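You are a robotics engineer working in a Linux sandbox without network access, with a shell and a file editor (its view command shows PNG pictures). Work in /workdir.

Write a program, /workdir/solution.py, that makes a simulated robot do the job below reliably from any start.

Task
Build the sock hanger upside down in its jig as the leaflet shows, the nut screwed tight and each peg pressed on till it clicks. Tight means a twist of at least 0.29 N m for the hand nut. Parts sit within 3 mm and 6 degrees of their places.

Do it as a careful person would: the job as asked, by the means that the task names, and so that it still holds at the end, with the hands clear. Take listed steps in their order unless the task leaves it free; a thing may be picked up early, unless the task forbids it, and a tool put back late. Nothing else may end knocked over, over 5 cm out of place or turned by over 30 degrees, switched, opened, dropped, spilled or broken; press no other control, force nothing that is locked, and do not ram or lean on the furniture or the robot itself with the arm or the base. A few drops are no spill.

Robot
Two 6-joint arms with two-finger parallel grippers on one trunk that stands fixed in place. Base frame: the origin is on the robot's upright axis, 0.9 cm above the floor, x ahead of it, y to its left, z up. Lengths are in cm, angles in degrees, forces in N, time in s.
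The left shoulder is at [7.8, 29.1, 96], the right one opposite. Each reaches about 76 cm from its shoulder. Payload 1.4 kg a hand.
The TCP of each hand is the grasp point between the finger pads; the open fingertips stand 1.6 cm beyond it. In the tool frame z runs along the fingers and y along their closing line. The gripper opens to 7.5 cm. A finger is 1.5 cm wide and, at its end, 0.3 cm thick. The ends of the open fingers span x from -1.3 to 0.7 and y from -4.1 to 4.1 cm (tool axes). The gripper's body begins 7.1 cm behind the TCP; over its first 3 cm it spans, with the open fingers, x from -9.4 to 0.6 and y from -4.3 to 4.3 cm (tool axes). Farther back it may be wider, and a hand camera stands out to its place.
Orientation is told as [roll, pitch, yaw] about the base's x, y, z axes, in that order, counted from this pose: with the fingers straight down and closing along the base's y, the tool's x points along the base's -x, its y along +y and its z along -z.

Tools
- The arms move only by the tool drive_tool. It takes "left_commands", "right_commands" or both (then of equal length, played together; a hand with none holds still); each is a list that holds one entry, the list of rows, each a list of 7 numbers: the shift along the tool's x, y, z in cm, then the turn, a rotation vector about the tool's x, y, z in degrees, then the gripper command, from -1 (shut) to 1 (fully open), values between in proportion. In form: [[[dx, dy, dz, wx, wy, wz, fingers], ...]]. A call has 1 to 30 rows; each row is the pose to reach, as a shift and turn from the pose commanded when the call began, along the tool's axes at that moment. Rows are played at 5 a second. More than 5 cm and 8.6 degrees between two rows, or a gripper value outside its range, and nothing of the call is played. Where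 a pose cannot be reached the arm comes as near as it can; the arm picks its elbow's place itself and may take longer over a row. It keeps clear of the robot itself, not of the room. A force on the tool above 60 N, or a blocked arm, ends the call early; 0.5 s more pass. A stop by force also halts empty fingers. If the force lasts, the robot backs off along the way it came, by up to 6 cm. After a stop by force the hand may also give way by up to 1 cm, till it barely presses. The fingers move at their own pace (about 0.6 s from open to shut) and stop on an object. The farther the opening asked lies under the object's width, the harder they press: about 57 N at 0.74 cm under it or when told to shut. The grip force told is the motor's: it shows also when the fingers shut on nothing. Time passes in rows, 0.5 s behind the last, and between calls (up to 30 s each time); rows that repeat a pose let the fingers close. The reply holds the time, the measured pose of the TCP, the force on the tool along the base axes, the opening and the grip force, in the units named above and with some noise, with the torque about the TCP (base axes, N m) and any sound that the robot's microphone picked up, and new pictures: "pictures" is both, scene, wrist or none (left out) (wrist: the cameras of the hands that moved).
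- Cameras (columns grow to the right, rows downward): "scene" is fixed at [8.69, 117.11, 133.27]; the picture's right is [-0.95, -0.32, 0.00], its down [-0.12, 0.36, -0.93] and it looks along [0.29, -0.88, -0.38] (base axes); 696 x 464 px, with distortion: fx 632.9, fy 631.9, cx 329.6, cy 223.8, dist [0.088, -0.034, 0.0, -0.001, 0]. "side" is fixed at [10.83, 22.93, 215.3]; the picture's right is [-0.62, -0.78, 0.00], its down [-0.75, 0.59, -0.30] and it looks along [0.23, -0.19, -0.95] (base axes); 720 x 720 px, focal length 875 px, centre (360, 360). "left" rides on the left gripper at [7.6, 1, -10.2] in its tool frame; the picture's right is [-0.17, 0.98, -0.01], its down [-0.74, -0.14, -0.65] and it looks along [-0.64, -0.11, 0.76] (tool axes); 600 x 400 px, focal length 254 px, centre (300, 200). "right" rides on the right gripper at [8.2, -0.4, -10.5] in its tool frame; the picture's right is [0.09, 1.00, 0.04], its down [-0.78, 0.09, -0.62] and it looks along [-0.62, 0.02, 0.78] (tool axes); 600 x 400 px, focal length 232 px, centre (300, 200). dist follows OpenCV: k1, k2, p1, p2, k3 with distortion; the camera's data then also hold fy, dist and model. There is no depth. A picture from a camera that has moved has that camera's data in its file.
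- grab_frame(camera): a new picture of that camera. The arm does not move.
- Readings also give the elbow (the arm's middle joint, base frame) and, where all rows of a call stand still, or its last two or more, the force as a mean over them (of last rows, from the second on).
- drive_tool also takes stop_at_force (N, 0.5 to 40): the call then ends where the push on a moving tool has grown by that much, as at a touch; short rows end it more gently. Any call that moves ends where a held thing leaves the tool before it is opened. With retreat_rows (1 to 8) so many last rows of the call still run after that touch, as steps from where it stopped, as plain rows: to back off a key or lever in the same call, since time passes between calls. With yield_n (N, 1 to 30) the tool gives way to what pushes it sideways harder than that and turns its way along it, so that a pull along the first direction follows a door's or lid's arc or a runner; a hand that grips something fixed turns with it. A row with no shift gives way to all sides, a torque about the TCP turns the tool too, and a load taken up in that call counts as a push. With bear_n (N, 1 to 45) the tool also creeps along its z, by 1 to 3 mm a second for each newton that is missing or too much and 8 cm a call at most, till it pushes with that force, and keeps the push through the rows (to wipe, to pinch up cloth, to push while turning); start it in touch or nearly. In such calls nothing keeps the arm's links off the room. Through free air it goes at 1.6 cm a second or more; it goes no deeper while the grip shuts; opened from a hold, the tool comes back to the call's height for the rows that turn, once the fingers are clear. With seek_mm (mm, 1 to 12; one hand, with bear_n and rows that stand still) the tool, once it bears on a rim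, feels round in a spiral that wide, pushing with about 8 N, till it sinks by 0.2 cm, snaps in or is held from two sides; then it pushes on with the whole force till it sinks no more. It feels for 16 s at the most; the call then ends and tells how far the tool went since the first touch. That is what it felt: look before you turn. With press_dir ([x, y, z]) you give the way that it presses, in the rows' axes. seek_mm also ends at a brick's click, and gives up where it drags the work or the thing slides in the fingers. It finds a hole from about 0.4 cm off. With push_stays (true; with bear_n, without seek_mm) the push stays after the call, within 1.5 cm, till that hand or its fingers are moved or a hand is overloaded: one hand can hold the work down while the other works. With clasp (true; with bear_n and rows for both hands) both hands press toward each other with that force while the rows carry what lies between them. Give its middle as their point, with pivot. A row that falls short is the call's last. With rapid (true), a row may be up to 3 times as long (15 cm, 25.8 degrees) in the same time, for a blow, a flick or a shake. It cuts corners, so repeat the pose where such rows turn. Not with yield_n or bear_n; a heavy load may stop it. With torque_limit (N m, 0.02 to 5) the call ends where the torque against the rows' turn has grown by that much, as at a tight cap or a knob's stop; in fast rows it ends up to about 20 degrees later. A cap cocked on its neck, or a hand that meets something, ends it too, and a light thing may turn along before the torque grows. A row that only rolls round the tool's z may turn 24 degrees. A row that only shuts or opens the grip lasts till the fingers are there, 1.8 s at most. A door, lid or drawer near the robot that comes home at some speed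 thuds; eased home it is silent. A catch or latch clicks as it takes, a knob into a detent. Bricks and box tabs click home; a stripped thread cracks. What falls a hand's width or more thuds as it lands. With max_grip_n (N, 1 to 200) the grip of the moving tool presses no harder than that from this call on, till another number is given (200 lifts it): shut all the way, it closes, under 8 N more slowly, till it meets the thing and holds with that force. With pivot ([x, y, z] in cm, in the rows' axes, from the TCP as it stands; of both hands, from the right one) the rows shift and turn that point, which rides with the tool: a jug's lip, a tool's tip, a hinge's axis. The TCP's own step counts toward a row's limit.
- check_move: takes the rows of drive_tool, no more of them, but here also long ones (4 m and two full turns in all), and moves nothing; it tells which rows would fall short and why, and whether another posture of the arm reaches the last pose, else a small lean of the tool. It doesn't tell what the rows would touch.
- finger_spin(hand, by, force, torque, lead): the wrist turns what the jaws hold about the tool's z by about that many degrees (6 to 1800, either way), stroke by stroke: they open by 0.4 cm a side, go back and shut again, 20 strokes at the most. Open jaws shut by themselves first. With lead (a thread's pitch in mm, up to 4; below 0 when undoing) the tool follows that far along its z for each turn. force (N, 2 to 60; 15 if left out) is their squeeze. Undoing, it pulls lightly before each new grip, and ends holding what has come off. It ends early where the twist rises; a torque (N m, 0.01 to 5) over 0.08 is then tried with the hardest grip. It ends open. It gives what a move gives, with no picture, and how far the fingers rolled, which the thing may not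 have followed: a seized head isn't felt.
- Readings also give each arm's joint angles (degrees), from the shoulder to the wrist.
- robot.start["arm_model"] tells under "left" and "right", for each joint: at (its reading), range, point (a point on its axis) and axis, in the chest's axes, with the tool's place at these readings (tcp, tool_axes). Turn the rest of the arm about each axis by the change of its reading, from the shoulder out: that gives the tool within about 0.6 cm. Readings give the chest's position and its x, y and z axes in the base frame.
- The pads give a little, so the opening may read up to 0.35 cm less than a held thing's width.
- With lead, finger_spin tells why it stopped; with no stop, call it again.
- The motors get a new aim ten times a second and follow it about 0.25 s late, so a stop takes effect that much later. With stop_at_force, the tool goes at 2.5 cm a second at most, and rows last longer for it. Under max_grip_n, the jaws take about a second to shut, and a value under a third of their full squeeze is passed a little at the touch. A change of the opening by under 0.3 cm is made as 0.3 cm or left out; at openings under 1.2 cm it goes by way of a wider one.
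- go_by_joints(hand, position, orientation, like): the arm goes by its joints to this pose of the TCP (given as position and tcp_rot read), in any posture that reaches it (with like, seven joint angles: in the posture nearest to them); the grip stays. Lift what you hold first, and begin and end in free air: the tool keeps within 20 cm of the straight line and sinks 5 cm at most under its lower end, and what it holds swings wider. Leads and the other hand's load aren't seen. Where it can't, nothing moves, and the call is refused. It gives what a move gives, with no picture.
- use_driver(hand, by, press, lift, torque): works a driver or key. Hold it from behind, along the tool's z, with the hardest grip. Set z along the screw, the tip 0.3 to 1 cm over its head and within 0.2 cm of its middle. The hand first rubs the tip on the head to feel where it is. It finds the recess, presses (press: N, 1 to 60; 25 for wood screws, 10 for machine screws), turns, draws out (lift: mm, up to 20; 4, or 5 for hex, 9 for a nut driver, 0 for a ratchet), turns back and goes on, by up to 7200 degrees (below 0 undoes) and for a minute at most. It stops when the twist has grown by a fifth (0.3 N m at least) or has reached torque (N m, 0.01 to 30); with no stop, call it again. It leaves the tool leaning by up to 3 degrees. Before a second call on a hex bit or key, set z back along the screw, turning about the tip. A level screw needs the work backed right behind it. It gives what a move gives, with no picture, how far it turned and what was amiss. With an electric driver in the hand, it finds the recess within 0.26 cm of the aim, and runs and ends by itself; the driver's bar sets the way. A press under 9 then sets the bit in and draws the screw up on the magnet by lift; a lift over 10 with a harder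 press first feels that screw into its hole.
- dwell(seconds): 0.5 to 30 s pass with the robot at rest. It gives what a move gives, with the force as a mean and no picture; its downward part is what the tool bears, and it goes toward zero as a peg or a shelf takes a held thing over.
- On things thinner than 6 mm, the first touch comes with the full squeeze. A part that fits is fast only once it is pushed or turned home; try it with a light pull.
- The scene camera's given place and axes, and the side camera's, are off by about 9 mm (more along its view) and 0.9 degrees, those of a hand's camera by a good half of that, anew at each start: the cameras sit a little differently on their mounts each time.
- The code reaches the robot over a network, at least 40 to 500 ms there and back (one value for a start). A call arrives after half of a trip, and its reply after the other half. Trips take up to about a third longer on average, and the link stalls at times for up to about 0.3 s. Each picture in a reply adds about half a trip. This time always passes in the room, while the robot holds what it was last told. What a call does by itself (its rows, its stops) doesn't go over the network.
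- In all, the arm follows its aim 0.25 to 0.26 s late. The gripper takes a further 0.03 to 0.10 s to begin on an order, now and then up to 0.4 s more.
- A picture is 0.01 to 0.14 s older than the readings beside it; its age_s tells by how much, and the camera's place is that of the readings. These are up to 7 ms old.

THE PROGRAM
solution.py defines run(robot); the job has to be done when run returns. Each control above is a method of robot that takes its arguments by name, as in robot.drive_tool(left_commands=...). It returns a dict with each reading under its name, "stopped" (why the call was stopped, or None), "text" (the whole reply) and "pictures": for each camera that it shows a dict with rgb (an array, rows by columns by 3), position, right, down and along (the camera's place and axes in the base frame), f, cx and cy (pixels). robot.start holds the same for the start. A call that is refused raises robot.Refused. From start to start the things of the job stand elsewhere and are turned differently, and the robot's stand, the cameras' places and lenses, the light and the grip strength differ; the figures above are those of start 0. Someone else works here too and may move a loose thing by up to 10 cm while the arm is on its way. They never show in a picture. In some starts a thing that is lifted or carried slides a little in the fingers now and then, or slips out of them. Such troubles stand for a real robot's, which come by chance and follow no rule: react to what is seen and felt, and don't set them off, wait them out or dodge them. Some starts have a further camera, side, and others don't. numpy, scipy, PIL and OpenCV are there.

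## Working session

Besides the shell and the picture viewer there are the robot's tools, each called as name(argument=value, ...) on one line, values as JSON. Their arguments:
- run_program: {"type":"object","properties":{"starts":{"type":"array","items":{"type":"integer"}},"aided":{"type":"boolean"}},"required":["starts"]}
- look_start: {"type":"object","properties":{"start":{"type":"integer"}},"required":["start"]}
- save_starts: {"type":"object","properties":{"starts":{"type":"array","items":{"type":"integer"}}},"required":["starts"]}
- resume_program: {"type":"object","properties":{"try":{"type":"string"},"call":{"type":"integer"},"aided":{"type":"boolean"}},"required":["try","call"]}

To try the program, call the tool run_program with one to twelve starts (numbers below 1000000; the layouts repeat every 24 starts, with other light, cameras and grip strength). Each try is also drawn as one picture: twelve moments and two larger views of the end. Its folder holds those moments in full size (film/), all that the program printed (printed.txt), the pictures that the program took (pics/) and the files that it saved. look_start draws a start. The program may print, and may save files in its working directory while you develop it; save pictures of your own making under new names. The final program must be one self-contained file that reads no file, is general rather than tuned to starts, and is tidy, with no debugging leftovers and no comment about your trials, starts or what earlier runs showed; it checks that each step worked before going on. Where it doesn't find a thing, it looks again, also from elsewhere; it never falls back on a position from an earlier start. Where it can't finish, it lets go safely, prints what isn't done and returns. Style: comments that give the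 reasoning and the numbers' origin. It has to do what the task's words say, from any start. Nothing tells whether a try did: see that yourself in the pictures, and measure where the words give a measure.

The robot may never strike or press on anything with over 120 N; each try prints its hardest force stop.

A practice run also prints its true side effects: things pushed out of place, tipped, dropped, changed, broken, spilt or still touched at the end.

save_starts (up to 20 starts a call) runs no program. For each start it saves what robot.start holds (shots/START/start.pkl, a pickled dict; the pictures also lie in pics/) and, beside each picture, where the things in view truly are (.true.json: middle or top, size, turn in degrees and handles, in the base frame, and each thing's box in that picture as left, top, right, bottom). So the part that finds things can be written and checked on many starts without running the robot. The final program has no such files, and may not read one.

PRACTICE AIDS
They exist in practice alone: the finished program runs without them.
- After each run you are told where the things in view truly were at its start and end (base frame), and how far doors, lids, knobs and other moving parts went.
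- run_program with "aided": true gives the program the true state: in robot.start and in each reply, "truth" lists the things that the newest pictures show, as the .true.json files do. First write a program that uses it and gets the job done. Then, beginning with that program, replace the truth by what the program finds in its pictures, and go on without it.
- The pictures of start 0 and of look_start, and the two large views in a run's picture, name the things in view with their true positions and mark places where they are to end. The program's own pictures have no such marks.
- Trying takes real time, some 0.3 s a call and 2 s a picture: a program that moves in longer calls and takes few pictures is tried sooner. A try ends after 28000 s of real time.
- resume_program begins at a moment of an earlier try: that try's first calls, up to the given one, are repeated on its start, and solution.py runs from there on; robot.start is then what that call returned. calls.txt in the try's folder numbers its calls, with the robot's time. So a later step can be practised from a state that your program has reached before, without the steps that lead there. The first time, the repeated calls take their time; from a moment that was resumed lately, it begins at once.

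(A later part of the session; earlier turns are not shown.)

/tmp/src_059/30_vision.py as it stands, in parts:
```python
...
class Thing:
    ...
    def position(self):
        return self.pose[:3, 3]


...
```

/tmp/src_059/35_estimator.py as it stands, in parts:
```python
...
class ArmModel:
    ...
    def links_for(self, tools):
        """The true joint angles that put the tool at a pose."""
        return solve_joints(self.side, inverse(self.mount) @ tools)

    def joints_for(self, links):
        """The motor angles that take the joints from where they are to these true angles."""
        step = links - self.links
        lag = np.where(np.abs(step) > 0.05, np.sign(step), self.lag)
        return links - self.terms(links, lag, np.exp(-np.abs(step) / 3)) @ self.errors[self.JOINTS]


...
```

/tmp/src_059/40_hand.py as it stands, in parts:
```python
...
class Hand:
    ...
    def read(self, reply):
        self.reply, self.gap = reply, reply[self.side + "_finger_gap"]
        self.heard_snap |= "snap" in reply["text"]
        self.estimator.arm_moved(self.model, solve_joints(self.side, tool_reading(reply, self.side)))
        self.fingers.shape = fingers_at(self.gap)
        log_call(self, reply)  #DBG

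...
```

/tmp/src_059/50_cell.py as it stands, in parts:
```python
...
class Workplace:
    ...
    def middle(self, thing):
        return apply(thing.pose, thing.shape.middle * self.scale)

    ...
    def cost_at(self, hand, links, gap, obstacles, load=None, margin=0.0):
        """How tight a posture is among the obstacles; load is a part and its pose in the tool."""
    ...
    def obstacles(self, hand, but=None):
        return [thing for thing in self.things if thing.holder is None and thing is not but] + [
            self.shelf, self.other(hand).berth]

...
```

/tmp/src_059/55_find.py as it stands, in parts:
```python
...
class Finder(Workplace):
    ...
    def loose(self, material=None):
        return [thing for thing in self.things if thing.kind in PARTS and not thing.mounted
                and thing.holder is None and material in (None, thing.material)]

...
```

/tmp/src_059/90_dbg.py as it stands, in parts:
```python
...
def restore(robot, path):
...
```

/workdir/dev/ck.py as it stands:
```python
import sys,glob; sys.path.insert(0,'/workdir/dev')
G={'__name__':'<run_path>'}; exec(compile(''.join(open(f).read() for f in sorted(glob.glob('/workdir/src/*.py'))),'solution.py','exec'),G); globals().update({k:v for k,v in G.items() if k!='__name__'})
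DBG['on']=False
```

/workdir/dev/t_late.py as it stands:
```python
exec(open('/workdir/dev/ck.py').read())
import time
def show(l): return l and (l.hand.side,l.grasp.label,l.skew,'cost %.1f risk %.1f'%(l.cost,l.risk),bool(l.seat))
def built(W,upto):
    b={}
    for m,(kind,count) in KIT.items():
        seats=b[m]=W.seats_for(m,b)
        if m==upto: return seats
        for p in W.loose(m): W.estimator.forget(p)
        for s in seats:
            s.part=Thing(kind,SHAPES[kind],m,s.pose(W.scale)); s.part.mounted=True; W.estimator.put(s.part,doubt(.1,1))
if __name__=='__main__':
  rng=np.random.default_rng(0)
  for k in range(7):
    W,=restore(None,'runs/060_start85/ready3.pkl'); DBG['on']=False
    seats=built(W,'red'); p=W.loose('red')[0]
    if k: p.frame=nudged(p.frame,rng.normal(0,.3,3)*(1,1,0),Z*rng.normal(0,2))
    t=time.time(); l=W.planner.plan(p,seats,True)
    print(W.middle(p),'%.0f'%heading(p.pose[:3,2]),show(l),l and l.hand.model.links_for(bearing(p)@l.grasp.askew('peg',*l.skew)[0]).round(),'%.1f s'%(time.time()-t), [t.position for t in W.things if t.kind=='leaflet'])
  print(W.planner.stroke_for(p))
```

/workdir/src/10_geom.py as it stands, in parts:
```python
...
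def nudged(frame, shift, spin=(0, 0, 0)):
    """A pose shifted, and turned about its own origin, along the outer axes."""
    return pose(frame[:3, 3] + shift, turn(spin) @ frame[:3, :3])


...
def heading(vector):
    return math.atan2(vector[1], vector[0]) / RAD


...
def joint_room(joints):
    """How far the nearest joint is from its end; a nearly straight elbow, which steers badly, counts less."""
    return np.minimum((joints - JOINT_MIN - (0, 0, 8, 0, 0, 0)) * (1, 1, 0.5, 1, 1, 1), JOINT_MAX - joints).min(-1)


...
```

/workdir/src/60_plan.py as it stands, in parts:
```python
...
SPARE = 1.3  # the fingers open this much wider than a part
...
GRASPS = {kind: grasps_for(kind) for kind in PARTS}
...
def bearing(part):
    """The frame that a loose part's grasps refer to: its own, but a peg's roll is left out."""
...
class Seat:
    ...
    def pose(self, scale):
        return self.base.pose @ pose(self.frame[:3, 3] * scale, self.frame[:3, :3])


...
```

```bash
cd /workdir; sed -n 490,770p runs/060_start21/dbg.txt | grep -v "^ *[0-9.]* *fit\|FIT" | cut -c1-200 | head -120; cat src/90_dbg.py | head -130
```

```text
      review yellow [ 45.61 -57.59  74.35] w 1.73 [(0.85, 0.71), (0.71, 0.44)] trust 2.0 bias 0.30
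      v204 peg yellow sup 0.85 out 200 shown 1.00 sur 1.1 [ 0.05 -0.15  0.04  0.32 -0.18 -0.29  0.  ]
      review dark [ 39.94 -64.12  75.01] w 2.25 [(0.96, 0.71)] trust 2.0 bias 0.00
      v204 nut dark sup 0.92 out 149 shown 1.00 sur 0.7 [-0.1   0.1   0.02  0.27  0.28 -0.01  0.  ]
  laid True TRUE-est [-0.66  0.04  0.04] tilt 0/0 yaw 29.0/-45 foot [73.8, 76.4]
SAVED ready0 clock 108.0
CLEAR? yellow [ 21.16 -16.89  74.66] None None
RAKE? yellow [ 18.66 -17.77  73.79] [('l', -4.2, array([1.5, 8.5]), 2), ('r', -3.7, array([1.5, 8.5]), 4)]
PICK arm teal left (3.6, 0.22, 0, -24) (0, 0) [33.75 13.63 73.81] cost 1.6 relay
   . t132.6 r travel<travel [ 15.62 -47.53 102.69] lag [-0.8 -0.6  1.1  1.1 -0.8  0.6] F [3.0, -3.7, 4.0] gap 3.84  
   . t133.4 r rest<travel<pick [ 15.67 -47.54 102.69] lag [-0.1 -0.   0.   0.1 -0.1  0.2] F [-0.7, 0.3, -0.4] gap 3.84  
   . t136.8 l travel<pick [34.93 16.89 79.2 ] lag [-0.2  1.5  0.4 -1.  -1.3 -0.9] F [-0.5, 1.9, 4.6] gap 2.8  
      v205 fingers dark sup 0.94 out 510 shown 0.65 sur 1.7 [-0.02 -0.02  0.07 -0.03  0.1   0.12  0.  ]
      review orange [47.03  1.95 74.32] w 0.34 [(0.98, 0.82)] trust 2.0 bias 0.00
      v205 disc orange sup 0.78 out 90 shown 0.68 sur 3.9 [-0.6  -0.38 -0.1   0.92 -1.35  0.24 -0.  ]
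      review teal [36.98  8.02 74.86] w 1.11 [(1.0, 0.96), (1.0, 0.88)] trust 2.0 bias 0.06
      v205 arm teal sup 1.00 out 331 shown 0.85 sur 1.9 [ 0.19  0.13 -0.08  0.1  -0.12  0.33 -0.  ]
      review teal [33.77 13.58 74.84] w 1.84 [(1.0, 0.86), (1.0, 0.8)] trust 2.0 bias 0.10
      v205 arm teal sup 1.00 out 407 shown 1.00 sur 2.2 [ 0.09 -0.02  0.07 -0.73 -1.52  0.29  0.  ]
      prove dark nut [20.5  10.85 75.08] merit 0.21 sup 0.32 shown 0.43 out 55 sur 1.3
      prove dark nut [20.89 10.92 75.2 ] merit 0.26 sup 0.27 shown 0.50 out 60 sur 1.3
   . t138.3 l move<settle [35.14 16.88 77.39] lag [-0.1  1.2  0.9 -1.7 -1.3 -0.2] F [1.1, 1.3, 3.9] gap 2.8  
      v206 arm teal sup 0.97 out 452 shown 1.00 sur 1.2 [-0.07  0.01 -0.   -0.69 -1.2  -0.22  0.  ]
   . t139.7 l move<pick [34.98 16.8  75.81] lag [ 0.5  1.2  0.8 -1.5 -1.1  1. ] F [0.3, -1.2, 4.8] gap 2.8  
   . t140.8 l pulse<settle<pick [35.2  16.77 75.85] lag [ 0.2 -0.  -0.1  0.  -0.1 -0. ] F [-0.9, 0.0, -0.5] gap 2.8  
     pulse want [ 0.05  0.    0.   -0.28  0.   -0.3 ] got [-0.04 -0.11 -0.08 -0.37  0.02 -0.34]
    at grasp err [ 0.09 -0.05  0.  ] TRUE-est [ 0.22 -0.27 -0.01] tilt 0/2 yaw 66.0/67 foot [73.8, 75.9]
   . t142.0 l grip<shut<pick [35.2  16.77 75.86] lag [ 0.2  0.  -0.2  0.  -0.1 -0. ] F [-0.8, -0.9, 1.6] gap 1.44  
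   . t143.4 l move<pick [35.31 16.73 79.22] lag [ 0.1 -1.9 -1.   1.4  0.  -0. ] F [-1.1, -0.6, -5.3] gap 1.44  
      v207 arm teal sup 1.00 out 362 shown 0.71 sur 1.0 [-0.04  0.04  0.02 -0.08  1.31 -0.63  0.  ]
      v207 arm teal sup 1.00 out 362 shown 0.71 sur 1.0 [-0.04  0.04  0.03 -0.07  1.46 -0.65  0.  ]
      v207 arm teal sup 1.00 out 362 shown 0.71 sur 1.0 [-0.04  0.04  0.03 -0.09  1.39 -0.64  0.  ]
      v207 arm teal sup 1.00 out 362 shown 0.71 sur 1.0 [-0.04  0.04  0.02 -0.08  1.31 -0.63  0.  ]
  lifted gap 1.44 TRUE-est [ 0.32 -0.33 -0.09] tilt 0/1 yaw 66.0/67 foot [77.1, 79.2]
RAKE? yellow [ 18.67 -17.82  73.85] [('l', -5.3, array([1.5, 8.5]), None)]
   . t150.6 l travel<stroke [33.7  -7.05 94.44] lag [-0.2  1.2  0.6 -1.9 -1.1  1.4] F [-1.0, 0.6, 2.2] gap 1.44  
   . t153.2 l travel<stroke [ 21.36 -19.85  87.39] lag [-0.4  1.1  0.8 -1.9  1.  -1. ] F [1.0, 0.7, 3.7] gap 1.44  
      v208 arm teal sup 0.91 out 363 shown 0.71 sur 1.5 [-0.03 -0.01  0.02  0.54  0.2  -0.02 -0.  ]
      v208 arm teal sup 0.88 out 362 shown 0.70 sur 1.5 [ 0.03  0.01  0.14  2.87  0.11 -0.56 -0.  ]
      v208 arm teal sup 0.89 out 363 shown 0.70 sur 1.3 [ 0.03  0.01  0.14  2.98  0.1  -0.59 -0.  ]
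      v208 arm teal sup 0.91 out 363 shown 0.71 sur 1.5 [-0.03 -0.01  0.02  0.54  0.2  -0.02 -0.  ]
      v209 jig wood sup 0.78 out 365 shown 0.26 sur 2.8 [-0.25 -0.43  0.17 -0.47  0.2  -0.12  0.  ]
      v209 board wood sup 0.54 out 108 shown 0.44 sur 1.8 [-0.08  0.    0.11 -0.19  0.02 -0.11 -0.  ]
      review yellow [ 45.58 -57.69  74.41] w 0.03 [(0.9, 0.71), (0.68, 0.54)] trust 2.0 bias 0.30
      v209 peg yellow sup 0.88 out 24 shown 0.45 sur 0.3 [-0.04 -0.01 -0.    0.02  0.1   0.   -0.  ]
      v209 peg yellow sup 0.87 out 25 shown 0.44 sur 0.3 [ 0.    0.03 -0.01  3.38 -0.07  0.28  0.  ]
      review blue [ 38.48 -29.17  75.34] w 0.13 [(0.62, 0.58), (0.46, 0.27)] trust 2.0 bias 0.30
      v209 peg blue sup 0.65 out 39 shown 0.47 sur 0.8 [ 0.13 -0.13  0.01 -0.11  1.28  0.45 -0.  ]
      v209 peg blue sup 0.62 out 40 shown 0.48 sur 0.1 [ 0.01 -0.    0.   -0.18 -0.01  0.13  0.  ]
      review blue [ 41.74 -36.79  74.39] w 0.22 [(0.92, 0.62), (0.66, 0.52)] trust 2.0 bias 0.30
      v209 peg blue sup 0.77 out 66 shown 0.87 sur 1.1 [ 0.05  0.01  0.04 -0.4   0.49 -0.29  0.  ]
      review yellow [ 53.77 -32.32  74.64] w 0.00 [(0.0, 0.0), (0.0, 0.0)] trust 1.1 bias 0.30
      review red [ 50.48 -37.69  74.51] w 0.00 [(0.0, 0.0), (0.0, 0.0)] trust 2.0 bias 0.30
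      review dark [ 39.8  -64.09  75.08] w 0.04 [(0.89, 0.81)] trust 2.0 bias 0.00
      v209 nut dark sup 0.84 out 21 shown 0.58 sur 0.7 [ 0.09  0.03 -0.05  0.06  0.03  0.06  0.  ]
      v209 nut dark sup 0.91 out 20 shown 0.55 sur 0.1 [-0.01  0.02 -0.01  0.01  0.01 -0.01  0.  ]
      review yellow [ 31.18 -29.29  75.39] w 0.09 [(0.98, 0.79), (0.84, 0.55)] trust 2.0 bias 0.30
      v209 peg yellow sup 0.94 out 38 shown 0.34 sur 1.1 [-0.01 -0.01  0.12  0.62  0.08  0.18  0.  ]
      v209 peg yellow sup 1.00 out 39 shown 0.35 sur 0.3 [ 0.03 -0.05 -0.02  0.    2.11 -0.68 -0.  ]
      review blue [ 19.03 -32.5   74.55] w 0.18 [(0.93, 0.77), (0.79, 0.55)] trust 2.0 bias 0.30
      v209 peg blue sup 0.94 out 67 shown 0.52 sur 1.0 [ 0.05 -0.   -0.04 -0.31 -0.28  0.05  0.  ]
   . t155.1 l move<settle [ 21.51 -19.92  85.89] lag [-0.4  1.2  1.2 -2.2  0.8 -0.9] F [1.3, 0.2, 4.5] gap 1.44  
   . t159.9 l stroke<rake [ 23.02 -11.85  84.28] lag [ 0.5 -1.5  1.4  1.7 -0.4  1.3] F [2.9, -8.7, -2.7] gap 1.44  
   . t161.4 l move<stroke [ 23.08 -12.    87.85] lag [-0.5 -1.7 -1.2  1.8  0.9 -0.9] F [1.0, 1.1, -5.1] gap 1.44  
  RAKED [1.49 8.47 0.  ] TRUE-est [-0.01  7.01  0.04] tilt 93/93 yaw 177.0/6 foot [73.6, 75.5] yaw before -161 [-57.  20.  37. -22. -32.  -5.]
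      v210 jig wood sup 0.83 out 378 shown 0.39 sur 1.7 [-0.02 -0.17  0.16 -0.12 -0.24 -0.08  0.  ]
      v210 board wood sup 0.58 out 95 shown 0.46 sur 1.0 [ 0.04  0.   -0.05  0.05  0.02  0.04  0.  ]
      review yellow [ 45.52 -57.72  74.45] w 0.10 [(0.88, 0.7), (0.72, 0.57)] trust 2.0 bias 0.30
      v210 peg yellow sup 0.80 out 58 shown 0.95 sur 1.8 [-0.16  0.21 -0.08  4.94 -2.34 -3.7   0.  ]
      review blue [ 38.49 -29.18  75.48] w 0.00 [(0.0, 0.0), (0.0, 0.0)] trust 2.0 bias 0.30
      review blue [ 41.73 -36.77  74.43] w 0.00 [(0.0, 0.0), (0.0, 0.0)] trust 2.0 bias 0.30
      review yellow [ 53.76 -32.31  74.64] w 0.00 [(0.0, 0.0), (0.0, 0.0)] trust 1.1 bias 0.30
      review red [ 50.47 -37.68  74.51] w 0.00 [(0.0, 0.0), (0.0, 0.0)] trust 2.0 bias 0.30
      review dark [ 39.91 -63.98  74.83] w 0.00 [(0.0, 0.0)] trust 2.0 bias 0.00
      review yellow [ 31.2  -29.41  75.48] w 0.09 [(0.85, 0.73), (0.87, 0.52)] trust 2.0 bias 0.30
      v210 peg yellow sup 0.85 out 39 shown 0.48 sur 0.3 [ 0.01 -0.03 -0.   -0.16 -0.68 -1.65 -0.  ]
      v210 peg yellow sup 0.88 out 39 shown 0.48 sur 0.1 [ 0.01 -0.02 -0.01 -0.34 -0.64 -0.61 -0.  ]
      review blue [ 19.03 -32.5   74.56] w 0.02 [(0.75, 0.54), (0.69, 0.49)] trust 2.0 bias 0.30
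      v210 peg blue sup 0.93 out 24 shown 0.28 sur 0.4 [ 0.01  0.   -0.01  0.21  0.18 -0.   -0.  ]
      v210 peg blue sup 0.81 out 40 shown 0.30 sur 0.9 [-0.01 -0.02 -0.   10.99 -1.99 -0.78 -0.  ]
      prove dark nut [ 22.44 -42.94  74.64] merit 0.14 sup 0.25 shown 0.82 out 40 sur 2.1
      prove dark nut [ 22.58 -41.97  74.75] merit 0.19 sup 0.21 shown 0.84 out 42 sur 1.7
      prove dark nut [ 34.93 -39.04  75.48] merit 0.13 sup 0.20 shown 0.71 out 37 sur 1.5
      prove dark nut [ 35.22 -37.19  74.81] merit 0.17 sup 0.22 shown 0.81 out 44 sur 1.7
   . t166.4 l travel<inspect [19.39 -6.08 94.09] lag [-0.  -2.1  0.8 -1.6  0.8  0.8] F [4.7, -10.0, 2.3] gap 1.44  
      v211 jig wood sup 0.91 out 427 shown 0.62 sur 1.7 [ 0.16 -0.02  0.08 -0.02 -0.33  0.1  -0.  ]
      v211 board wood sup 0.68 out 186 shown 0.95 sur 2.7 [-0.02 -0.03  0.21 -0.21  0.13 -0.01 -0.  ]
      review yellow [ 45.42 -57.39  74.34] w 0.10 [(0.91, 0.72), (0.77, 0.55)] trust 2.0 bias 0.30
      v211 peg yellow sup 0.89 out 50 shown 1.00 sur 0.4 [-0.    0.08 -0.01  0.4  -0.03  1.43  0.  ]
      v211 peg yellow sup 0.88 out 61 shown 1.00 sur 0.2 [ 0.01 -0.02  0.   -1.37  0.22 -0.17 -0.  ]
      review blue [ 38.5  -29.17  75.45] w 0.00 [(0.0, 0.0), (0.0, 0.0)] trust 2.0 bias 0.30
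      review blue [ 41.73 -36.76  74.4 ] w 0.15 [(0.9, 0.66), (0.84, 0.52)] trust 2.0 bias 0.30
      v211 peg blue sup 0.87 out 53 shown 0.93 sur 0.9 [-0.04  0.04 -0.02  0.28 -0.3   0.23 -0.  ]
      review teal [24.64 -7.13 74.84] w 0.32 [(0.99, 0.86), (0.99, 0.82)] trust 2.0 bias 0.11
      v211 arm teal sup 0.99 out 184 shown 0.79 sur 0.5 [-0.02  0.02 -0.   -0.16  0.14  0.02 -0.  ]
      review yellow [ 53.76 -32.29  74.62] w 0.18 [(0.97, 0.69), (0.73, 0.46)] trust 1.3 bias 0.30
      v211 peg yellow sup 0.89 out 62 shown 1.00 sur 2.9 [-0.03  0.04 -0.1   1.82 -1.96  0.37  0.  ]
      review red [ 50.47 -37.66  74.5 ] w 0.01 [(0.0, 0.0), (0.0, 0.0)] trust 2.0 bias 0.30
      review dark [ 39.91 -63.97  74.82] w 0.09 [(0.98, 0.75)] trust 2.0 bias 0.00
      v211 nut dark sup 0.98 out 29 shown 1.00 sur 0.2 [-0.05 -0.03  0.    0.03 -0.02  0.08 -0.  ]
      v211 nut dark sup 0.98 out 29 shown 1.00 sur 0.1 [ 0.   -0.01 -0.    0.01 -0.01  0.09 -0.  ]
      review yellow [ 31.18 -29.44  75.45] w 0.07 [(0.87, 0.66), (0.78, 0.54)] trust 2.0 bias 0.30
      v211 peg yellow sup 0.89 out 36 shown 0.49 sur 0.7 [-0.06  0.17 -0.09  0.76  1.11  2.16 -0.  ]
      v211 peg yellow sup 0.92 out 35 shown 0.49 sur 0.1 [-0.01 -0.   -0.02  0.04  1.31  0.2  -0.  ]
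      review blue [ 19.05 -32.53  74.44] w 0.25 [(0.99, 0.71), (0.92, 0.64)] trust 2.0 bias 0.30
      v211 peg blue sup 0.94 out 76 shown 1.00 sur 1.0 [ 0.13  0.24 -0.02 -2.33 -0.18 -3.51  0.  ]
      prove yellow peg [ 18.35 -10.81  74.69] merit 0.59 sup 0.77 shown 0.70 out 93 sur 3.1
      review yellow [ 18.41 -10.84  74.62] w 0.24 [(0.85, 0.6), (0.98, 0.7)] trust 0.2 bias 0.00
      v211 peg yellow sup 0.96 out 73 shown 0.67 sur 0.8 [-0.19  0.06  0.   -5.14 -0.42  1.76 -0.  ]
   . t170.8 l travel<inspect [23.02 -5.57 86.94] lag [ 0.3  0.9  1.2 -1.7 -0.7  0.5] F [-0.2, -1.1, 3.4] gap 1.44  
      v212 jig wood sup 0.91 out 331 shown 0.21 sur 2.5 [-0.09  0.03 -0.06  0.12  0.17  0.22 -0.  ]
      v212 board wood sup 0.37 out 88 shown 0.30 sur 3.9 [ 0.01 -0.02  0.26 -0.31  0.13  0.04 -0.  ]
      review teal [24.63 -7.13 74.85] w 0.29 [(0.85, 0.8), (0.79, 0.68)] trust 2.0 bias 0.12
      v212 arm teal sup 0.82 out 161 shown 0.48 sur 1.4 [ 0.05 -0.06 -0.04 -0.12  0.62 -0.18  0.  ]
      review yellow [ 31.23 -29.3   75.29] w 0.16 [(0.98, 0.78), (0.73, 0.46)] trust 2.0 bias 0.30
      v212 peg yellow sup 0.99 out 56 shown 0.65 sur 0.7 [-0.09 -0.12  0.09  0.66  4.46 -0.7  -0.  ]
      review blue [ 19.12 -32.46  74.47] w 0.23 [(0.94, 0.68), (0.91, 0.6)] trust 2.0 bias 0.30
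      v212 peg blue sup 0.91 out 74 shown 0.83 sur 1.2 [ 0.01  0.14 -0.01 -3.56 -0.31 -1.12  0.  ]
      review yellow [ 18.23 -10.87  74.64] w 0.80 [(0.94, 0.67), (0.87, 0.48)] trust 1.0 bias 0.02
      v212 peg yellow sup 0.90 out 115 shown 1.00 sur 2.0 [ 0.12 -0.03 -0.03  0.44 -2.07  0.13  0.  ]
def draw_fit(im, fit, k, org=(0, 0)):
    if not hasattr(fit, 'dbg'): return
    pixels, normals, misses, left, found, trust, hits = fit.dbg
    if len(pixels) != len(fit.border): return
    for p, n, m, l, h, b in zip(pixels, normals, misses, left, hits, fit.border):
        q = (p + n * (m - l) + .5 - org) * k - .5
        cv2.circle(im, (int(q[0] * 8), int(q[1] * 8)), 6 if k < 2.5 else 9, ((0, 255, 0) if b else (255, 255, 0)) if h else ((0, 0, 255) if b else (255, 0, 255)), -1, cv2.LINE_AA, 3)


def crop_fit(fit, size=400, more=()):
    pic = fit.picture
    px = fit.dbg[0] if hasattr(fit, 'dbg') else pic.project(fit.thing.position[None])[0]
    c = (px.min(0) + px.max(0)) / 2; r = max((px.max(0) - px.min(0)).max() / 2 + 8, 25)
    k = size / (2 * r); org = c - r + .5
    M = np.array([[k, 0, (.5 - org[0]) * k - .5], [0, k, (.5 - org[1]) * k - .5]])
    im = cv2.warpAffine(np.clip(pic.rgb[..., ::-1], 0, 255).astype(np.uint8), M, (size, size), flags=cv2.INTER_CUBIC)
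    for f in (fit, *more): draw_fit(im, f, k, org)
    return im




import os, pickle, time, sys
np.set_printoptions(precision=2, suppress=True, linewidth=250, legacy="1.25")
DBG = dict(calls=-2, pic=None, n=0, im=None, on=True, truth=None, clock=0., setbacks=0, most=14)


def dbg(*a):
    if DBG['on']: print(*a, file=open('dbg.txt', 'a'))


def log_call(hand, r):
    DBG['calls'] += 1; DBG['truth'] = r.get('truth'); DBG['clock'] = r['clock']
    ex = [l for l in r['text'].split('\n') if l.strip() and not l.startswith(('left_', 'right_', 'chest', 'clock', 'left joints allow', 'right joints allow', 'pictures', 'picture'))]
    f = sys._getframe(2); names = []
    while f and len(names) < 4: names.append(f.f_code.co_name); f = f.f_back
    if hasattr(hand, 'aim'):
        dbg('   .', 't%.1f' % r['clock'], hand.side[0], '<'.join(n for n in names if n not in ('play', 'follow')), hand.model.pose[:3, 3], 'lag', (hand.aim - hand.model.joints).round(1), 'F', r[hand.side + '_force'], 'gap', hand.gap, r['stopped'] or '', ex or '')


def flush_pic():
    if DBG['im'] is not None:
        os.makedirs('v', exist_ok=True); cv2.imwrite('v/%03d.jpg' % DBG['n'], DBG['im'], [cv2.IMWRITE_JPEG_QUALITY, 88])


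def log_fit(hand, picture, fit):
    if not DBG['on']: return
    if DBG['pic'] is not picture:
        flush_pic(); DBG['pic'] = picture; DBG['n'] += 1
        DBG['im'] = cv2.resize(np.clip(picture.rgb[..., ::-1], 0, 255).astype(np.uint8), None, fx=2, fy=2, interpolation=cv2.INTER_CUBIC)
    if fit is not None and fit.outline > 15:
        draw_fit(DBG['im'], fit, 2)
        dbg('      v%d' % DBG['n'], fit.thing.kind, fit.thing.material, 'sup %.2f out %.0f shown %.2f sur %.1f' % (fit.support, fit.outline, fit.shown, fit.surprise), fit.change)


NAMES = dict(arm='hanger arm', disc='clamp disc', nut='hand nut', peg='swivel peg', hub='hanger hub', board='pin board')
MIDS = dict(arm=1.02, disc=0.41, nut=1.27, peg=2.68, hub=-1.63, board=0.8)


def truth_of(thing, scale, frame=None):
    if not DBG['truth'] or thing.kind not in NAMES: return ''
    frame = thing.pose if frame is None else frame
    c = apply(frame, Z * MIDS[thing.kind] * scale)
    L = [t for t in DBG['truth'] if t['name'] == NAMES[thing.kind]]
    if not L: return ''
    t = min(L, key=lambda t: norm(t['centre'] - c))
    return 'TRUE-est %s tilt %s/%.0f yaw %s/%.0f foot %s' % (t['centre'] - c, t['tilt'], angle_between(frame[:3, 2], Z), t['yaw'], heading(frame[:3, 0]), t['foot_top_z'])


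def log_lead(hand, went, step):
    if DBG['on']: print(hand.side, *np.concatenate([hand.model.joints, hand.aim - hand.model.joints, went, step]).round(2), file=open('lead.txt', 'a'))


def checkpoint(W, name, *more):
    rb = W.hands[0].robot
    if not DBG['on']: return
    for h in W.hands: h.robot = None
    tr, W.troubles = W.troubles, None
    import types
    m = sys.modules.setdefault(Thing.__module__, types.ModuleType(Thing.__module__))
    for k, v in globals().items():
        if isinstance(v, type) and v.__module__ == Thing.__module__: setattr(m, k, v)
    pickle.dump((W, *more), open(name + '.pkl', 'wb')); dbg("SAVED", name, "clock", DBG["clock"])
    if W.seats.get('yellow'): dbg('LEANS', [(t['tilt'], round(t['centre'][0]), round(t['centre'][1])) for t in DBG['truth'] or () if t['name'] == 'swivel peg' and t['centre'][2] > W.table + 8])
    for h in W.hands: h.robot = rb
    W.troubles = tr


def restore(robot, path):
    import types
    m = sys.modules.setdefault(Thing.__module__, types.ModuleType(Thing.__module__))
    for k, v in globals().items():
        if isinstance(v, type) and v.__module__ == Thing.__module__: setattr(m, k, v)
    W, *more = pickle.load(open(path, 'rb'))
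    for h in W.hands: h.robot = robot; h.__dict__.setdefault('heard_snap', False)
    if not W.seats: W.mark_ground()
    W.shelf.shape = SHELF
    W.troubles = (Setback, robot.Refused) if robot else (Setback,); W.planner = Raker(W); W.__dict__.setdefault('ready', set()); W.__dict__.setdefault('strokes_left', 50)
    for m, seats in W.seats.items():
        for s in seats: s.__dict__.setdefault('fast', bool(s.part) and m in ('teal', 'orange')); s.__dict__.setdefault('tried', False)
    return (W, *more)




def lean_of(thing, scale):
    if not DBG['truth']: return ''
    c = apply(thing.pose, Z * MIDS['peg'] * scale)
    L = [t for t in DBG['truth'] if t['name'] == NAMES['peg']]
    if not L: return ''
    t = min(L, key=lambda t: norm(t['centre'] - c))
    return 'LEAN %s yaw %s at %s est %s' % (t['tilt'], t['yaw'], t['centre'], (thing.pose[:2, 2] / RAD).round(1))


def final_truth(robot):
    seen = {}
    for cam in ('scene', 'side'):
        try:
            for t in robot.grab_frame(camera=cam).get('truth') or ():
                seen[tuple(t['centre'])] = t
        except Exception: pass
    for n in ('swivel peg', 'hanger arm', 'clamp disc', 'hand nut', 'hanger hub'):
        dbg('FINAL', n, [(t.get('tilt'), *t['centre']) for t in seen.values() if t['name'] == n])
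```

View /workdir/runs/060_start21/film.png

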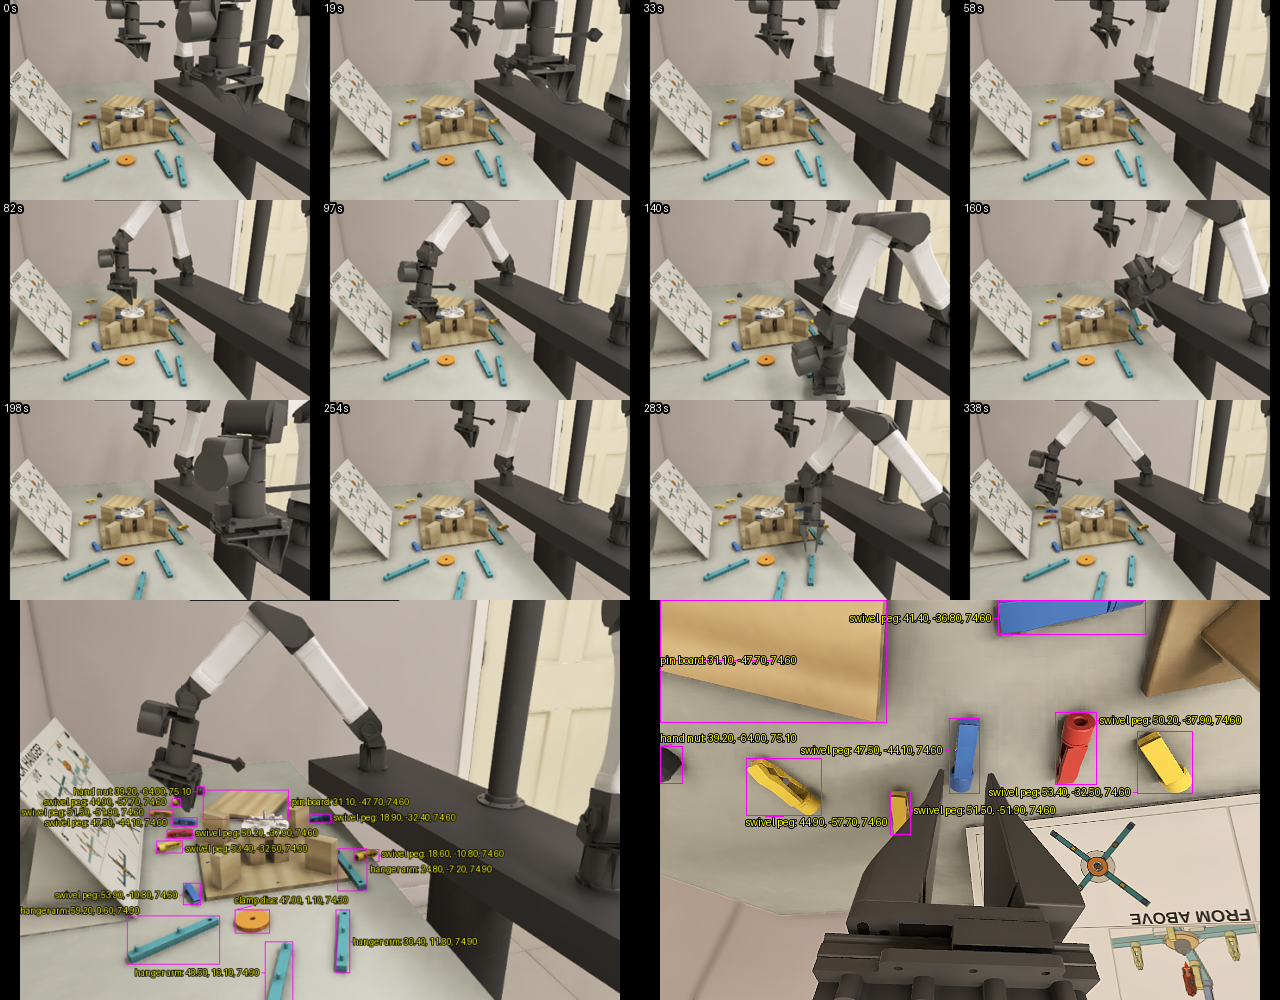

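```bash
cd /workdir; cat src/25_kit.py; sed -n 1,140p src/40_hand.py; sed -n 60,155p src/10_geom.py
```

```text
# ---------------------------------------------------------------------------
# The kit. Its dimensions were measured in close pictures from many sides, at
# the size at which a hanger arm is 14.4 cm long; the estimator finds the size
# of the kit at hand. Each part has its origin in the middle of its foot and z
# upward, as it will sit in the hanger.
# ---------------------------------------------------------------------------

PLATE = 0.8  # thickness of the jig's base and of the pin board
DECK = 7.6  # height of the jig's posts and of the hub's plate, on which the arms lie
PIN_RADIUS, PIN_HEIGHT, SCREW_HEIGHT = 2.86, 1.05, 3.1  # on the hub
ARM_HALF_WIDTH, ARM_HEIGHT, ARM_HOLE, ARM_STUDS = 0.75, 1.07, -6.065, {"yellow": -0.765, "blue": 5.98}
DISC_RADIUS, DISC_HEIGHT = 2.76, 0.8
NUT_RADIUS, NUT_HEIGHT = 1.31, 1.54
PEG_RADIUS, PEG_LENGTH = 0.805, 5.33
STUD_RADIUS, STUD_HEIGHT = 0.27, 0.91
LEAFLET_LEAN = 29
TABLE_GUESS = 74.0  # a usual table; it only starts the search, and the cameras find the true height


def stud(foot, x=0.0, y=0.0, height=STUD_HEIGHT, radius=STUD_RADIUS):
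    return lathe([(radius, foot), (radius, foot + height)], x, y, 12)


PEG_JAW = ([(0.46, 1.27), (0.74, 1.27), (0.57, 3.08), (0.21, 3.08)],
           [(0, 3.08), (0.57, 3.08), (0.635, 4.2), (0.32, PEG_LENGTH), (0, 4.98)])
SHAPES = {
    "jig": Shape([solid @ turn(Z * 45).T for solid in (box(-12.97, 12.97, -12.97, 12.97, 0, PLATE),
                                                       box(-3.81, 3.81, -3.81, 3.81, PLATE, 7.05))]
                 + four_times(box(9.7, 15.39, -1.1, 1.1, PLATE, DECK)), 0.6),
    "hub": Shape([lathe([(4.63, -0.39), (4.63, 0)], sides=64), lathe([(0.86, 0), (0.86, ARM_HEIGHT)]),
                  stud(ARM_HEIGHT, height=SCREW_HEIGHT - ARM_HEIGHT, radius=0.36)]
                 + four_times(stud(0, PIN_RADIUS, height=PIN_HEIGHT))
                 + four_times(box(1.95, 4.42, 0.845, 1.1, 0, 0.62)) + four_times(box(1.95, 4.42, -1.1, -0.845, 0, 0.62)),
                 0.27),
    "board": Shape([box(-8.15, 8.15, -8.15, 8.15, 0, PLATE)]
                   + [stud(PLATE, x, y, 0.7, 0.245) for x in (-5.48, 0, 5.48) for y in (-5.48, 0, 5.48)], 0.47),
    "leaflet": Shape([box(0, 0.3, -21, 21, 0, 30) @ turn(Y * LEAFLET_LEAN).T], 1.0),
    "arm": Shape([box(-7.2, 7.2, -ARM_HALF_WIDTH, ARM_HALF_WIDTH, 0, ARM_HEIGHT)]
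                 + [stud(ARM_HEIGHT, x) for x in ARM_STUDS.values()], 0.27, [circle(0.34, ARM_HEIGHT, ARM_HOLE, sides=12)]),
    "disc": Shape([lathe([(DISC_RADIUS, 0), (DISC_RADIUS, DISC_HEIGHT)], sides=48)], 0.27,
                  [circle(0.41, DISC_HEIGHT, sides=12)]),
    "nut": Shape([lathe([(NUT_RADIUS, 0), (NUT_RADIUS, 1.3), (1.17, NUT_HEIGHT)]), stud(NUT_HEIGHT)], 0.19),
    "peg": Shape([lathe([(PEG_RADIUS, 0), (PEG_RADIUS, 1.27)])]
                 + [slab([(side * x, z) for x, z in outline], 0.578) for side in (1, -1) for outline in PEG_JAW], 0.17),
}
SHAPES["standing peg"] = SHAPES["peg"]  # on its socket, a peg is handled like the nut
PARTS = ("arm", "disc", "nut", "peg", "standing peg")
CLOUDS = {kind: SHAPES[kind].cloud(0.5) for kind in PARTS}

# The robot's own shapes, measured the same way. A finger's origin lies on its pad, level with the TCP.
FINGER_TIP, FINGER_WAIST = (-0.7, 0.54, 0, 0.283, 1.58), (-2.93, 0.535, 0.066, 0.75, -1.06)
FINGER_ROOT, FINGER_END = (-5.9, 0.595, 0.329, 2.337, -4.975), (-5.9, 0.595, 0.37, 2.52, -6.2)
SHUT_TIP = frustum((*FINGER_TIP[:2], -FINGER_TIP[3], *FINGER_TIP[3:]))[0]
PALM = Shape([box(-9.4, 0.7, -7, 7, -9, -5.7)], 5)  # as far as it hides things from its camera
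SHELF = Shape([box(-9, 15, -42.5, 42.5, 79, 87.5), lathe([(5, 87), (5, 150)])]  # with the mast and the arms' feet
              + [lathe([(3.8, 87), (3.8, 99)], x, y, 12) for x, y, _ in MOUNT.values()], 5)


@functools.lru_cache(64)
def fingers_at(gap):
    solids = frustum(FINGER_TIP, FINGER_WAIST), frustum(FINGER_WAIST, FINGER_ROOT, FINGER_END)
    return Shape([(solid + Y * gap / 2) * (1, side, 1) for side in (1, -1) for solid in solids], 0.27)


# ---------------------------------------------------------------------------
# A hand: its motion, its readings and the room that it takes up
# ---------------------------------------------------------------------------

class Setback(Exception):
    """A step did not work; the job looks again and tries anew."""


class Mishap(Exception):
    """Something has gone wrong that the robot can't put right."""


def tool_reading(reply, side):
    axes = Rotation.from_euler("xyz", reply[side + "_tcp_rot"], degrees=True).as_matrix()
    return pose(reply[side + "_position"], axes @ DOWN)


def finger_points():
    """Points on the +y finger, each with the room it wants: little at the tip, which the camera guides."""
    out = []
    for z in (1.58, 1.15, 0.6, 0.0, -0.6, -1.3, -2.2, -3.1, -4.0, -5.3, -6.3):
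        far = np.interp(z, (-5.3, -4.0, -1.06, 1.58), (-9.4, -5.6, -2.93, -0.7))
        inner, outer = (np.interp(z, (-5.0, -1.06, 1.58), ys) for ys in ((0.33, 0.07, 0.0), (2.4, 0.75, 0.28)))
        room = np.interp(z, (-5.3, 0.0, 1.58), (0.7, 0.3, 0.22))
        out += [(x, y, z, room) for x in np.linspace(far, 0.55, 3 if z > 1 else 5 if z > -1 else 8) for y in (inner, outer)]
    return np.array(out)


def body_points(camera):
    """The same for the gripper's body, its motor and plug, and the camera on its rod; round parts count as balls."""
    palm = [(x, y, z, 0.8) for x in np.linspace(-9.4, 0.6, 8) for y in np.linspace(-4.3, 4.3, 7) for z in (-7.1, -9.3)]
    motor = [(x, y, z, 1.0) for z in range(-20, -9, 2) for x, y, _ in circle(3.0, 0, -4.4, sides=10)]
    plug = [(-9.4, y, z, 0.8) for y in (-1.5, 0, 1.5) for z in (-10.7, -12)]
    middle = camera[:3, 3] - camera[:3, 2]
    cube = [(*(middle + camera[:3, :3] @ corner), 1.2) for corner in itertools.product((-1.2, 0, 1.2), repeat=3)]
    rod = [(x, middle[1], middle[2], 1.8) for x in np.linspace(0, middle[0], 6)]
    return np.array(palm + motor + plug + cube + rod)


class Hand:
    OPEN = 7.5
    # Measured on the robot: a joint trails its command by about this much before friction lets it
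    # move, downward and upward, and this is its stiffness in N cm per degree.
    LEAD = np.array([[-0.4, -1.8, -1.2, -1.4, -1.0, -0.95], [0.35, 1.35, 0.95, 1.2, 1.05, 0.9]])
    STIFFNESS = np.array([80, 80, 80, 10, 10, 10]) * 100 * RAD
    PULSE_GAIN = np.array([0.25, 0.5, 0.5, 0.38, 0.28, 0.38])  # the share of a one-row pulse, beyond the lead, that it follows
    PULSE_SCATTER = np.array([0.09, 0.25, 0.25, 0.14, 0.08, 0.1])
    FINGER_POINTS = finger_points()
    SWIVEL_MOTOR = np.vstack([circle(3.1, out, sides=12) for out in np.linspace(3, 8.5, 5)])  # along the fifth joint's axis

    def __init__(self, robot, side, estimator):
        self.robot, self.side, self.estimator = robot, side, estimator
        view = robot.start["pictures"][side]
        u, _, v = np.linalg.svd(np.transpose([view["right"], view["down"], view["along"]]))
        self.model = estimator.add_arm(side, inverse(tool_reading(robot.start, side)) @ pose(view["position"], u @ v))
        self.gains = white_balance(view["rgb"])
        self.fingers = Thing("fingers", fingers_at(self.OPEN), "dark", pose(), self.model, False)
        self.palm = Thing("palm", PALM, "dark", pose(), self.model, False)
        self.body = body_points(self.model.bracket)
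        self.park = np.array([60 if side == "left" else -60, -12, 14, 80, 0, 0.0])  # folded, out to its side
        self.berth = Thing("berth", PALM, "dark", chain(side, self.park)[0], scales=False)
        self.friction, self.opening = self.LEAD.copy(), self.OPEN
        self.held = self.source = None  # the part in its fingers, and where that lay
        self.strayed = self.heard_snap = False
        self.threshold = 1.2 * self.LEAD  # the pulse that just moves a joint
        self.read(robot.start)
        self.aim = self.model.joints.copy()

    @property
    def parked(self):
        return np.abs(self.model.links - self.park).max() < 8

    @property
    def load(self):
        return self.held and (self.held, self.held.frame)

    @property
    def lead(self):
        return self.lead_at(self.model.joints)

    def lead_at(self, joints):
        """The shoulder's friction grows with its load, that is, with how far out the wrist stands."""
        reach = max(norm((chain(self.side, joints)[1][4] - MOUNT[self.side])[:2]), 22)
        return self.friction + np.outer((-0.042, 0.027), np.eye(6)[1]) * (reach - 40)

    def learn(self, moved, share):
        """Correct the leads by how far the joints trail that have just moved up (1) or down (-1), unless one is held back."""
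        excess = (self.aim - self.model.joints - self.lead) * (moved == [[-1], [1]])
        if (excess * moved).max() < 1.0:
            self.friction = np.clip(self.friction + share * np.clip(excess, -0.7, 0.7), self.LEAD - 0.6, self.LEAD + 0.6)

    def read(self, reply):
        self.reply, self.gap = reply, reply[self.side + "_finger_gap"]
        self.heard_snap |= "snap" in reply["text"]
        self.estimator.arm_moved(self.model, solve_joints(self.side, tool_reading(reply, self.side)))
        self.fingers.shape = fingers_at(self.gap)
        log_call(self, reply)  #DBG

    def points(self, links, gap):
        """The tool's pose at these joint angles, points on the hand and forearm, and the room each wants."""
        tool, pivots, axes = chain(self.side, links)
        finger = self.FINGER_POINTS + (0, gap / 2, 0, 0)
        local = np.vstack([finger, finger * (1, -1, 1, 1), self.body])
        forearm = (np.linspace(pivots[2], pivots[3], 5)[:, None] + 4 * np.vstack([np.eye(3), -np.eye(3)])).reshape(-1, 3)
        skin = np.vstack([forearm, pivots[4] + self.SWIVEL_MOTOR @ (axes[3], np.cross(axes[4], axes[3]), axes[4])])
        points = apply(self.model.mount, np.vstack([apply(tool, local[:, :3]), skin]))
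        return self.model.mount @ tool, points, np.append(local[:, 3], np.full(len(skin), 1.5))

    def play(self, aims, opening=None, picture=False, pace=1.0, **options):
        """Command a series of motor angles, in rows short enough for the robot."""
        self.opening = self.opening if opening is None else min(opening, self.OPEN)
        steps = []
        for last, aim in zip([self.aim, *aims], aims):
            for count in itertools.count(1):
                between = np.linspace(last, aim, count + 1)
                tools = [chain(self.side, joints)[0] for joints in between]
                moves = [inverse(a) @ b for a, b in zip(tools, tools[1:])]
                if all(norm(m[:3, 3]) < 4.7 * pace and np.trace(m) > 2 + 2 * math.cos(7.8 * pace * RAD) for m in moves):
                    break
            steps += zip(between[1:], tools[1:])
        while steps:
            start, rows = inverse(chain(self.side, self.aim)[0]), []
            while steps and len(rows) < 30 and (not rows or norm(rows[-1][3:6]) < 100):
                self.aim, tool = steps.pop(0)
                move = start @ tool
                rows.append([float(value) for value in (*move[:3, 3], *turn_of(move[:3, :3]), 2 * self.opening / self.OPEN - 1)])
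            if picture and not steps:
                options["pictures"] = "wrist"
            self.read(self.robot.drive_tool(**{self.side + "_commands": [rows]}, **options))
            if self.reply["stopped"] or "out of reach" in self.reply["text"]:
                self.aim, self.strayed = self.model.joints.copy(), True
                raise Setback(f"the {self.side} arm stopped: {self.reply['stopped'] or 'out of reach'}")

    def resync(self):
        """After a stop the commanded pose is unknown; an absolute move to where the hand is makes it known."""
        if self.strayed:
            self.aim, self.strayed = self.model.joints.copy(), False
            with contextlib.suppress(self.robot.Refused):
                self.read(self.robot.go_by_joints(hand=self.side, position=self.reply[self.side + "_position"],
                                                  orientation=self.reply[self.side + "_tcp_rot"]))
    return pose(frame[:3, 3] + shift, turn(spin) @ frame[:3, :3])


def norm(vector):
    return np.linalg.norm(vector, axis=-1)


def unit(vector):
    return vector / (norm(vector)[..., None] + 1e-12)


def cross_matrix(v):
    return np.array([[0, -v[2], v[1]], [v[2], 0, -v[0]], [-v[1], v[0], 0]])


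def heading(vector):
    return math.atan2(vector[1], vector[0]) / RAD


def angle_between(a, b):
    return math.acos(np.clip(unit(a) @ unit(b), -1, 1)) / RAD


def swing(a, b):
    """The smallest rotation vector that lays direction a on direction b."""
    return unit(np.cross(a, b)) * angle_between(a, b)


def ramp(value, zero, one):
    return np.clip((value - zero) / (one - zero), 0, 1)


# ---------------------------------------------------------------------------
# The arms' kinematics. The link lengths are those of robot.start["arm_model"].
# Joints are counted alike for both arms: all zero with the upper arm upright
# and the forearm and the fingers pointing ahead.
# ---------------------------------------------------------------------------

MOUNT = {"left": np.array([6.0, 30.0, 96.0]), "right": np.array([6.0, -30.0, 96.0])}
SHOULDER, UPPER_ARM, FOREARM, WRIST = 2.0, 26.4, np.array([24.5, 0.0, 6.0]), 7.4
MAX_SPAN = 51.2  # from the shoulder to the wrist's first joint
WRIST_TO_TCP = np.array([4.4, 0.0, 16.63])
TOOL_AT_ZERO = np.array([[0, 0, 1.0], [0, 1, 0], [-1, 0, 0]])
JOINT_MIN = np.array([-140.0, -88, -64, -88, -88, -118])  # the elbow's is 12 degrees short of straight
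JOINT_MAX = np.array([140.0, 118, 85, 88, 88, 118])


def chain(side, joints):
    """The TCP's pose, and a point on and the direction of each joint's axis."""
    yaw = turn(Z * joints[0])
    shoulder = MOUNT[side] + yaw[:, 0] * SHOULDER
    link = yaw @ turn(Y * joints[1])
    elbow = shoulder + link[:, 2] * UPPER_ARM
    link = link @ turn(Y * joints[2])
    cuff = elbow + link @ FOREARM
    pitch = link @ turn(Y * joints[3])
    wrist = cuff + pitch[:, 0] * WRIST
    link = pitch @ turn(Z * joints[4])
    tool = link @ turn(X * joints[5]) @ TOOL_AT_ZERO
    points = np.array([MOUNT[side], shoulder, elbow, cuff, wrist, wrist])
    axes = np.array([Z, yaw[:, 1], yaw[:, 1], yaw[:, 1], pitch[:, 2], link[:, 0]])
    return pose(wrist + tool @ WRIST_TO_TCP, tool), points, axes


def jacobian(side, joints, point):
    """Shift of a point that rides with the tool, and the tool's turn, per degree of each joint."""
    _, points, axes = chain(side, joints)
    return np.vstack([np.cross(axes, point - points).T * RAD, axes.T])


def solve_joints(side, tools):
    """Closed-form inverse kinematics, elbow up, for one pose or many. Out of reach, it falls short."""
    axes = tools[..., :3, :3]
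    x, y, z = np.moveaxis(tools[..., :3, 3] - axes @ WRIST_TO_TCP - MOUNT[side], -1, 0)
    yaw = np.arctan2(y, x)
    first, second, third = np.moveaxis(axes @ TOOL_AT_ZERO.T, (-2, -1), (0, 1))
    ahead, aside = np.cos(yaw) * first + np.sin(yaw) * second, np.cos(yaw) * second - np.sin(yaw) * first
    pitch = np.arctan2(-third[0], ahead[0])
    out, up = np.hypot(x, y) - SHOULDER - WRIST * np.cos(pitch), z + WRIST * np.sin(pitch)
    upper, fore, span = UPPER_ARM, norm(FOREARM), np.minimum(np.hypot(out, up), MAX_SPAN)
    shoulder = np.arctan2(out, up) - np.arccos(np.clip((upper**2 + span**2 - fore**2) / (2 * upper * span), -1, 1))
    elbow = np.arcsin(np.clip((upper**2 + fore**2 - span**2) / (2 * upper * fore), -1, 1)) + math.asin(FOREARM[2] / fore)
    return np.stack([yaw, shoulder, elbow, pitch - shoulder - elbow,
                     np.arcsin(np.clip(aside[0], -1, 1)), np.arctan2(-aside[2], aside[1])], -1) / RAD


def joint_room(joints):
    """How far the nearest joint is from its end; a nearly straight elbow, which steers badly, counts less."""
    return np.minimum((joints - JOINT_MIN - (0, 0, 8, 0, 0, 0)) * (1, 1, 0.5, 1, 1, 1), JOINT_MAX - joints).min(-1)


def tool_axes(yaw, tilt):
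    """Fingers closing level, leaning out by tilt (camera side down) toward the heading yaw."""
    return turn(Z * yaw) @ turn(-Y * tilt) @ DOWN
```

```bash
cd /workdir; cat runs/059_start21/printed.txt; python - <<'E'
exec(open('/workdir/dev/t_late.py').read().split("if __name__")[0])
W,=restore(None,'runs/060_start21/ready4.pkl')
for t in W.things: print(t.kind,t.material,W.middle(t),'%.0f'%heading(t.pose[:3,2 if t.kind=='peg' else 0]))
E
```

```text
Stopped (no yellow peg is in sight and in reach). Not fixed in place: 1 yellow peg(s), 4 blue peg(s), 1 red peg(s).
jig wood [ 37.06 -18.82  77.67] 36
hub white [ 37.07 -18.82  82.8 ] 36
board wood [ 31.68 -48.    74.7 ] 49
leaflet white [ 67.37 -28.91  86.72] -9
peg yellow [ 45.34 -57.6   74.44] -180
peg blue [ 47.69 -43.79  74.64] 150
peg blue [ 41.73 -36.71  74.45] -101
disc orange [46.71  1.46 74.46] 3
arm teal [36.   11.97 74.89] 61
arm teal [24.68 -7.2  74.87] -98
arm teal [59.04  1.08 74.81] 17
peg blue [ 53.72 -10.42  74.48] 96
arm teal [48.04 16.43 74.89] -120
peg yellow [ 53.61 -32.18  74.74] -158
peg red [ 50.33 -37.57  74.53] -17
nut dark [ 39.85 -64.02  74.86] -45
peg yellow [ 51.72 -51.47  74.6 ] 150
peg blue [ 19.2  -32.51  74.62] -11
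peg yellow [ 18.47 -10.75  74.58] -169
```

```bash
cd /workdir; cat > dev/t_21.py <<'E'
exec(open('/workdir/dev/t_late.py').read().split("if __name__")[0])
def why(W,hand,tool,gap,but=None,load=None):
    links=hand.model.links_for(tool)
    base=W.cost_at(hand,links,gap,[],load)
    out={'room':round(float(joint_room(hand.model.joints_for(links))),1),'base':round(base,1)}
    for t in W.obstacles(hand,but):
        c=W.cost_at(hand,links,gap,[t],load)-base
        if c>0.5: out[t.kind+t.material[0]]=round(c,1)
    return links.round(),out
if __name__=='__main__':
  W,=restore(None,'runs/060_start21/ready4.pkl')
  p=[t for t in W.loose('yellow') if t.position[0]<25][0]
  for hand in W.hands:
    for g in GRASPS['peg']:
        tool=bearing(p)@g.tool
        l,o=why(W,hand,tool,g.width+SPARE,p)
        if o['room']>2 and sum(o.values())-o['room']<260: print(hand.side,g.label,l,o, why(W,hand,nudged(tool,Z*3.5),g.width+SPARE,p)[1])
E
python dev/t_21.py
```

```text
(no output)
```

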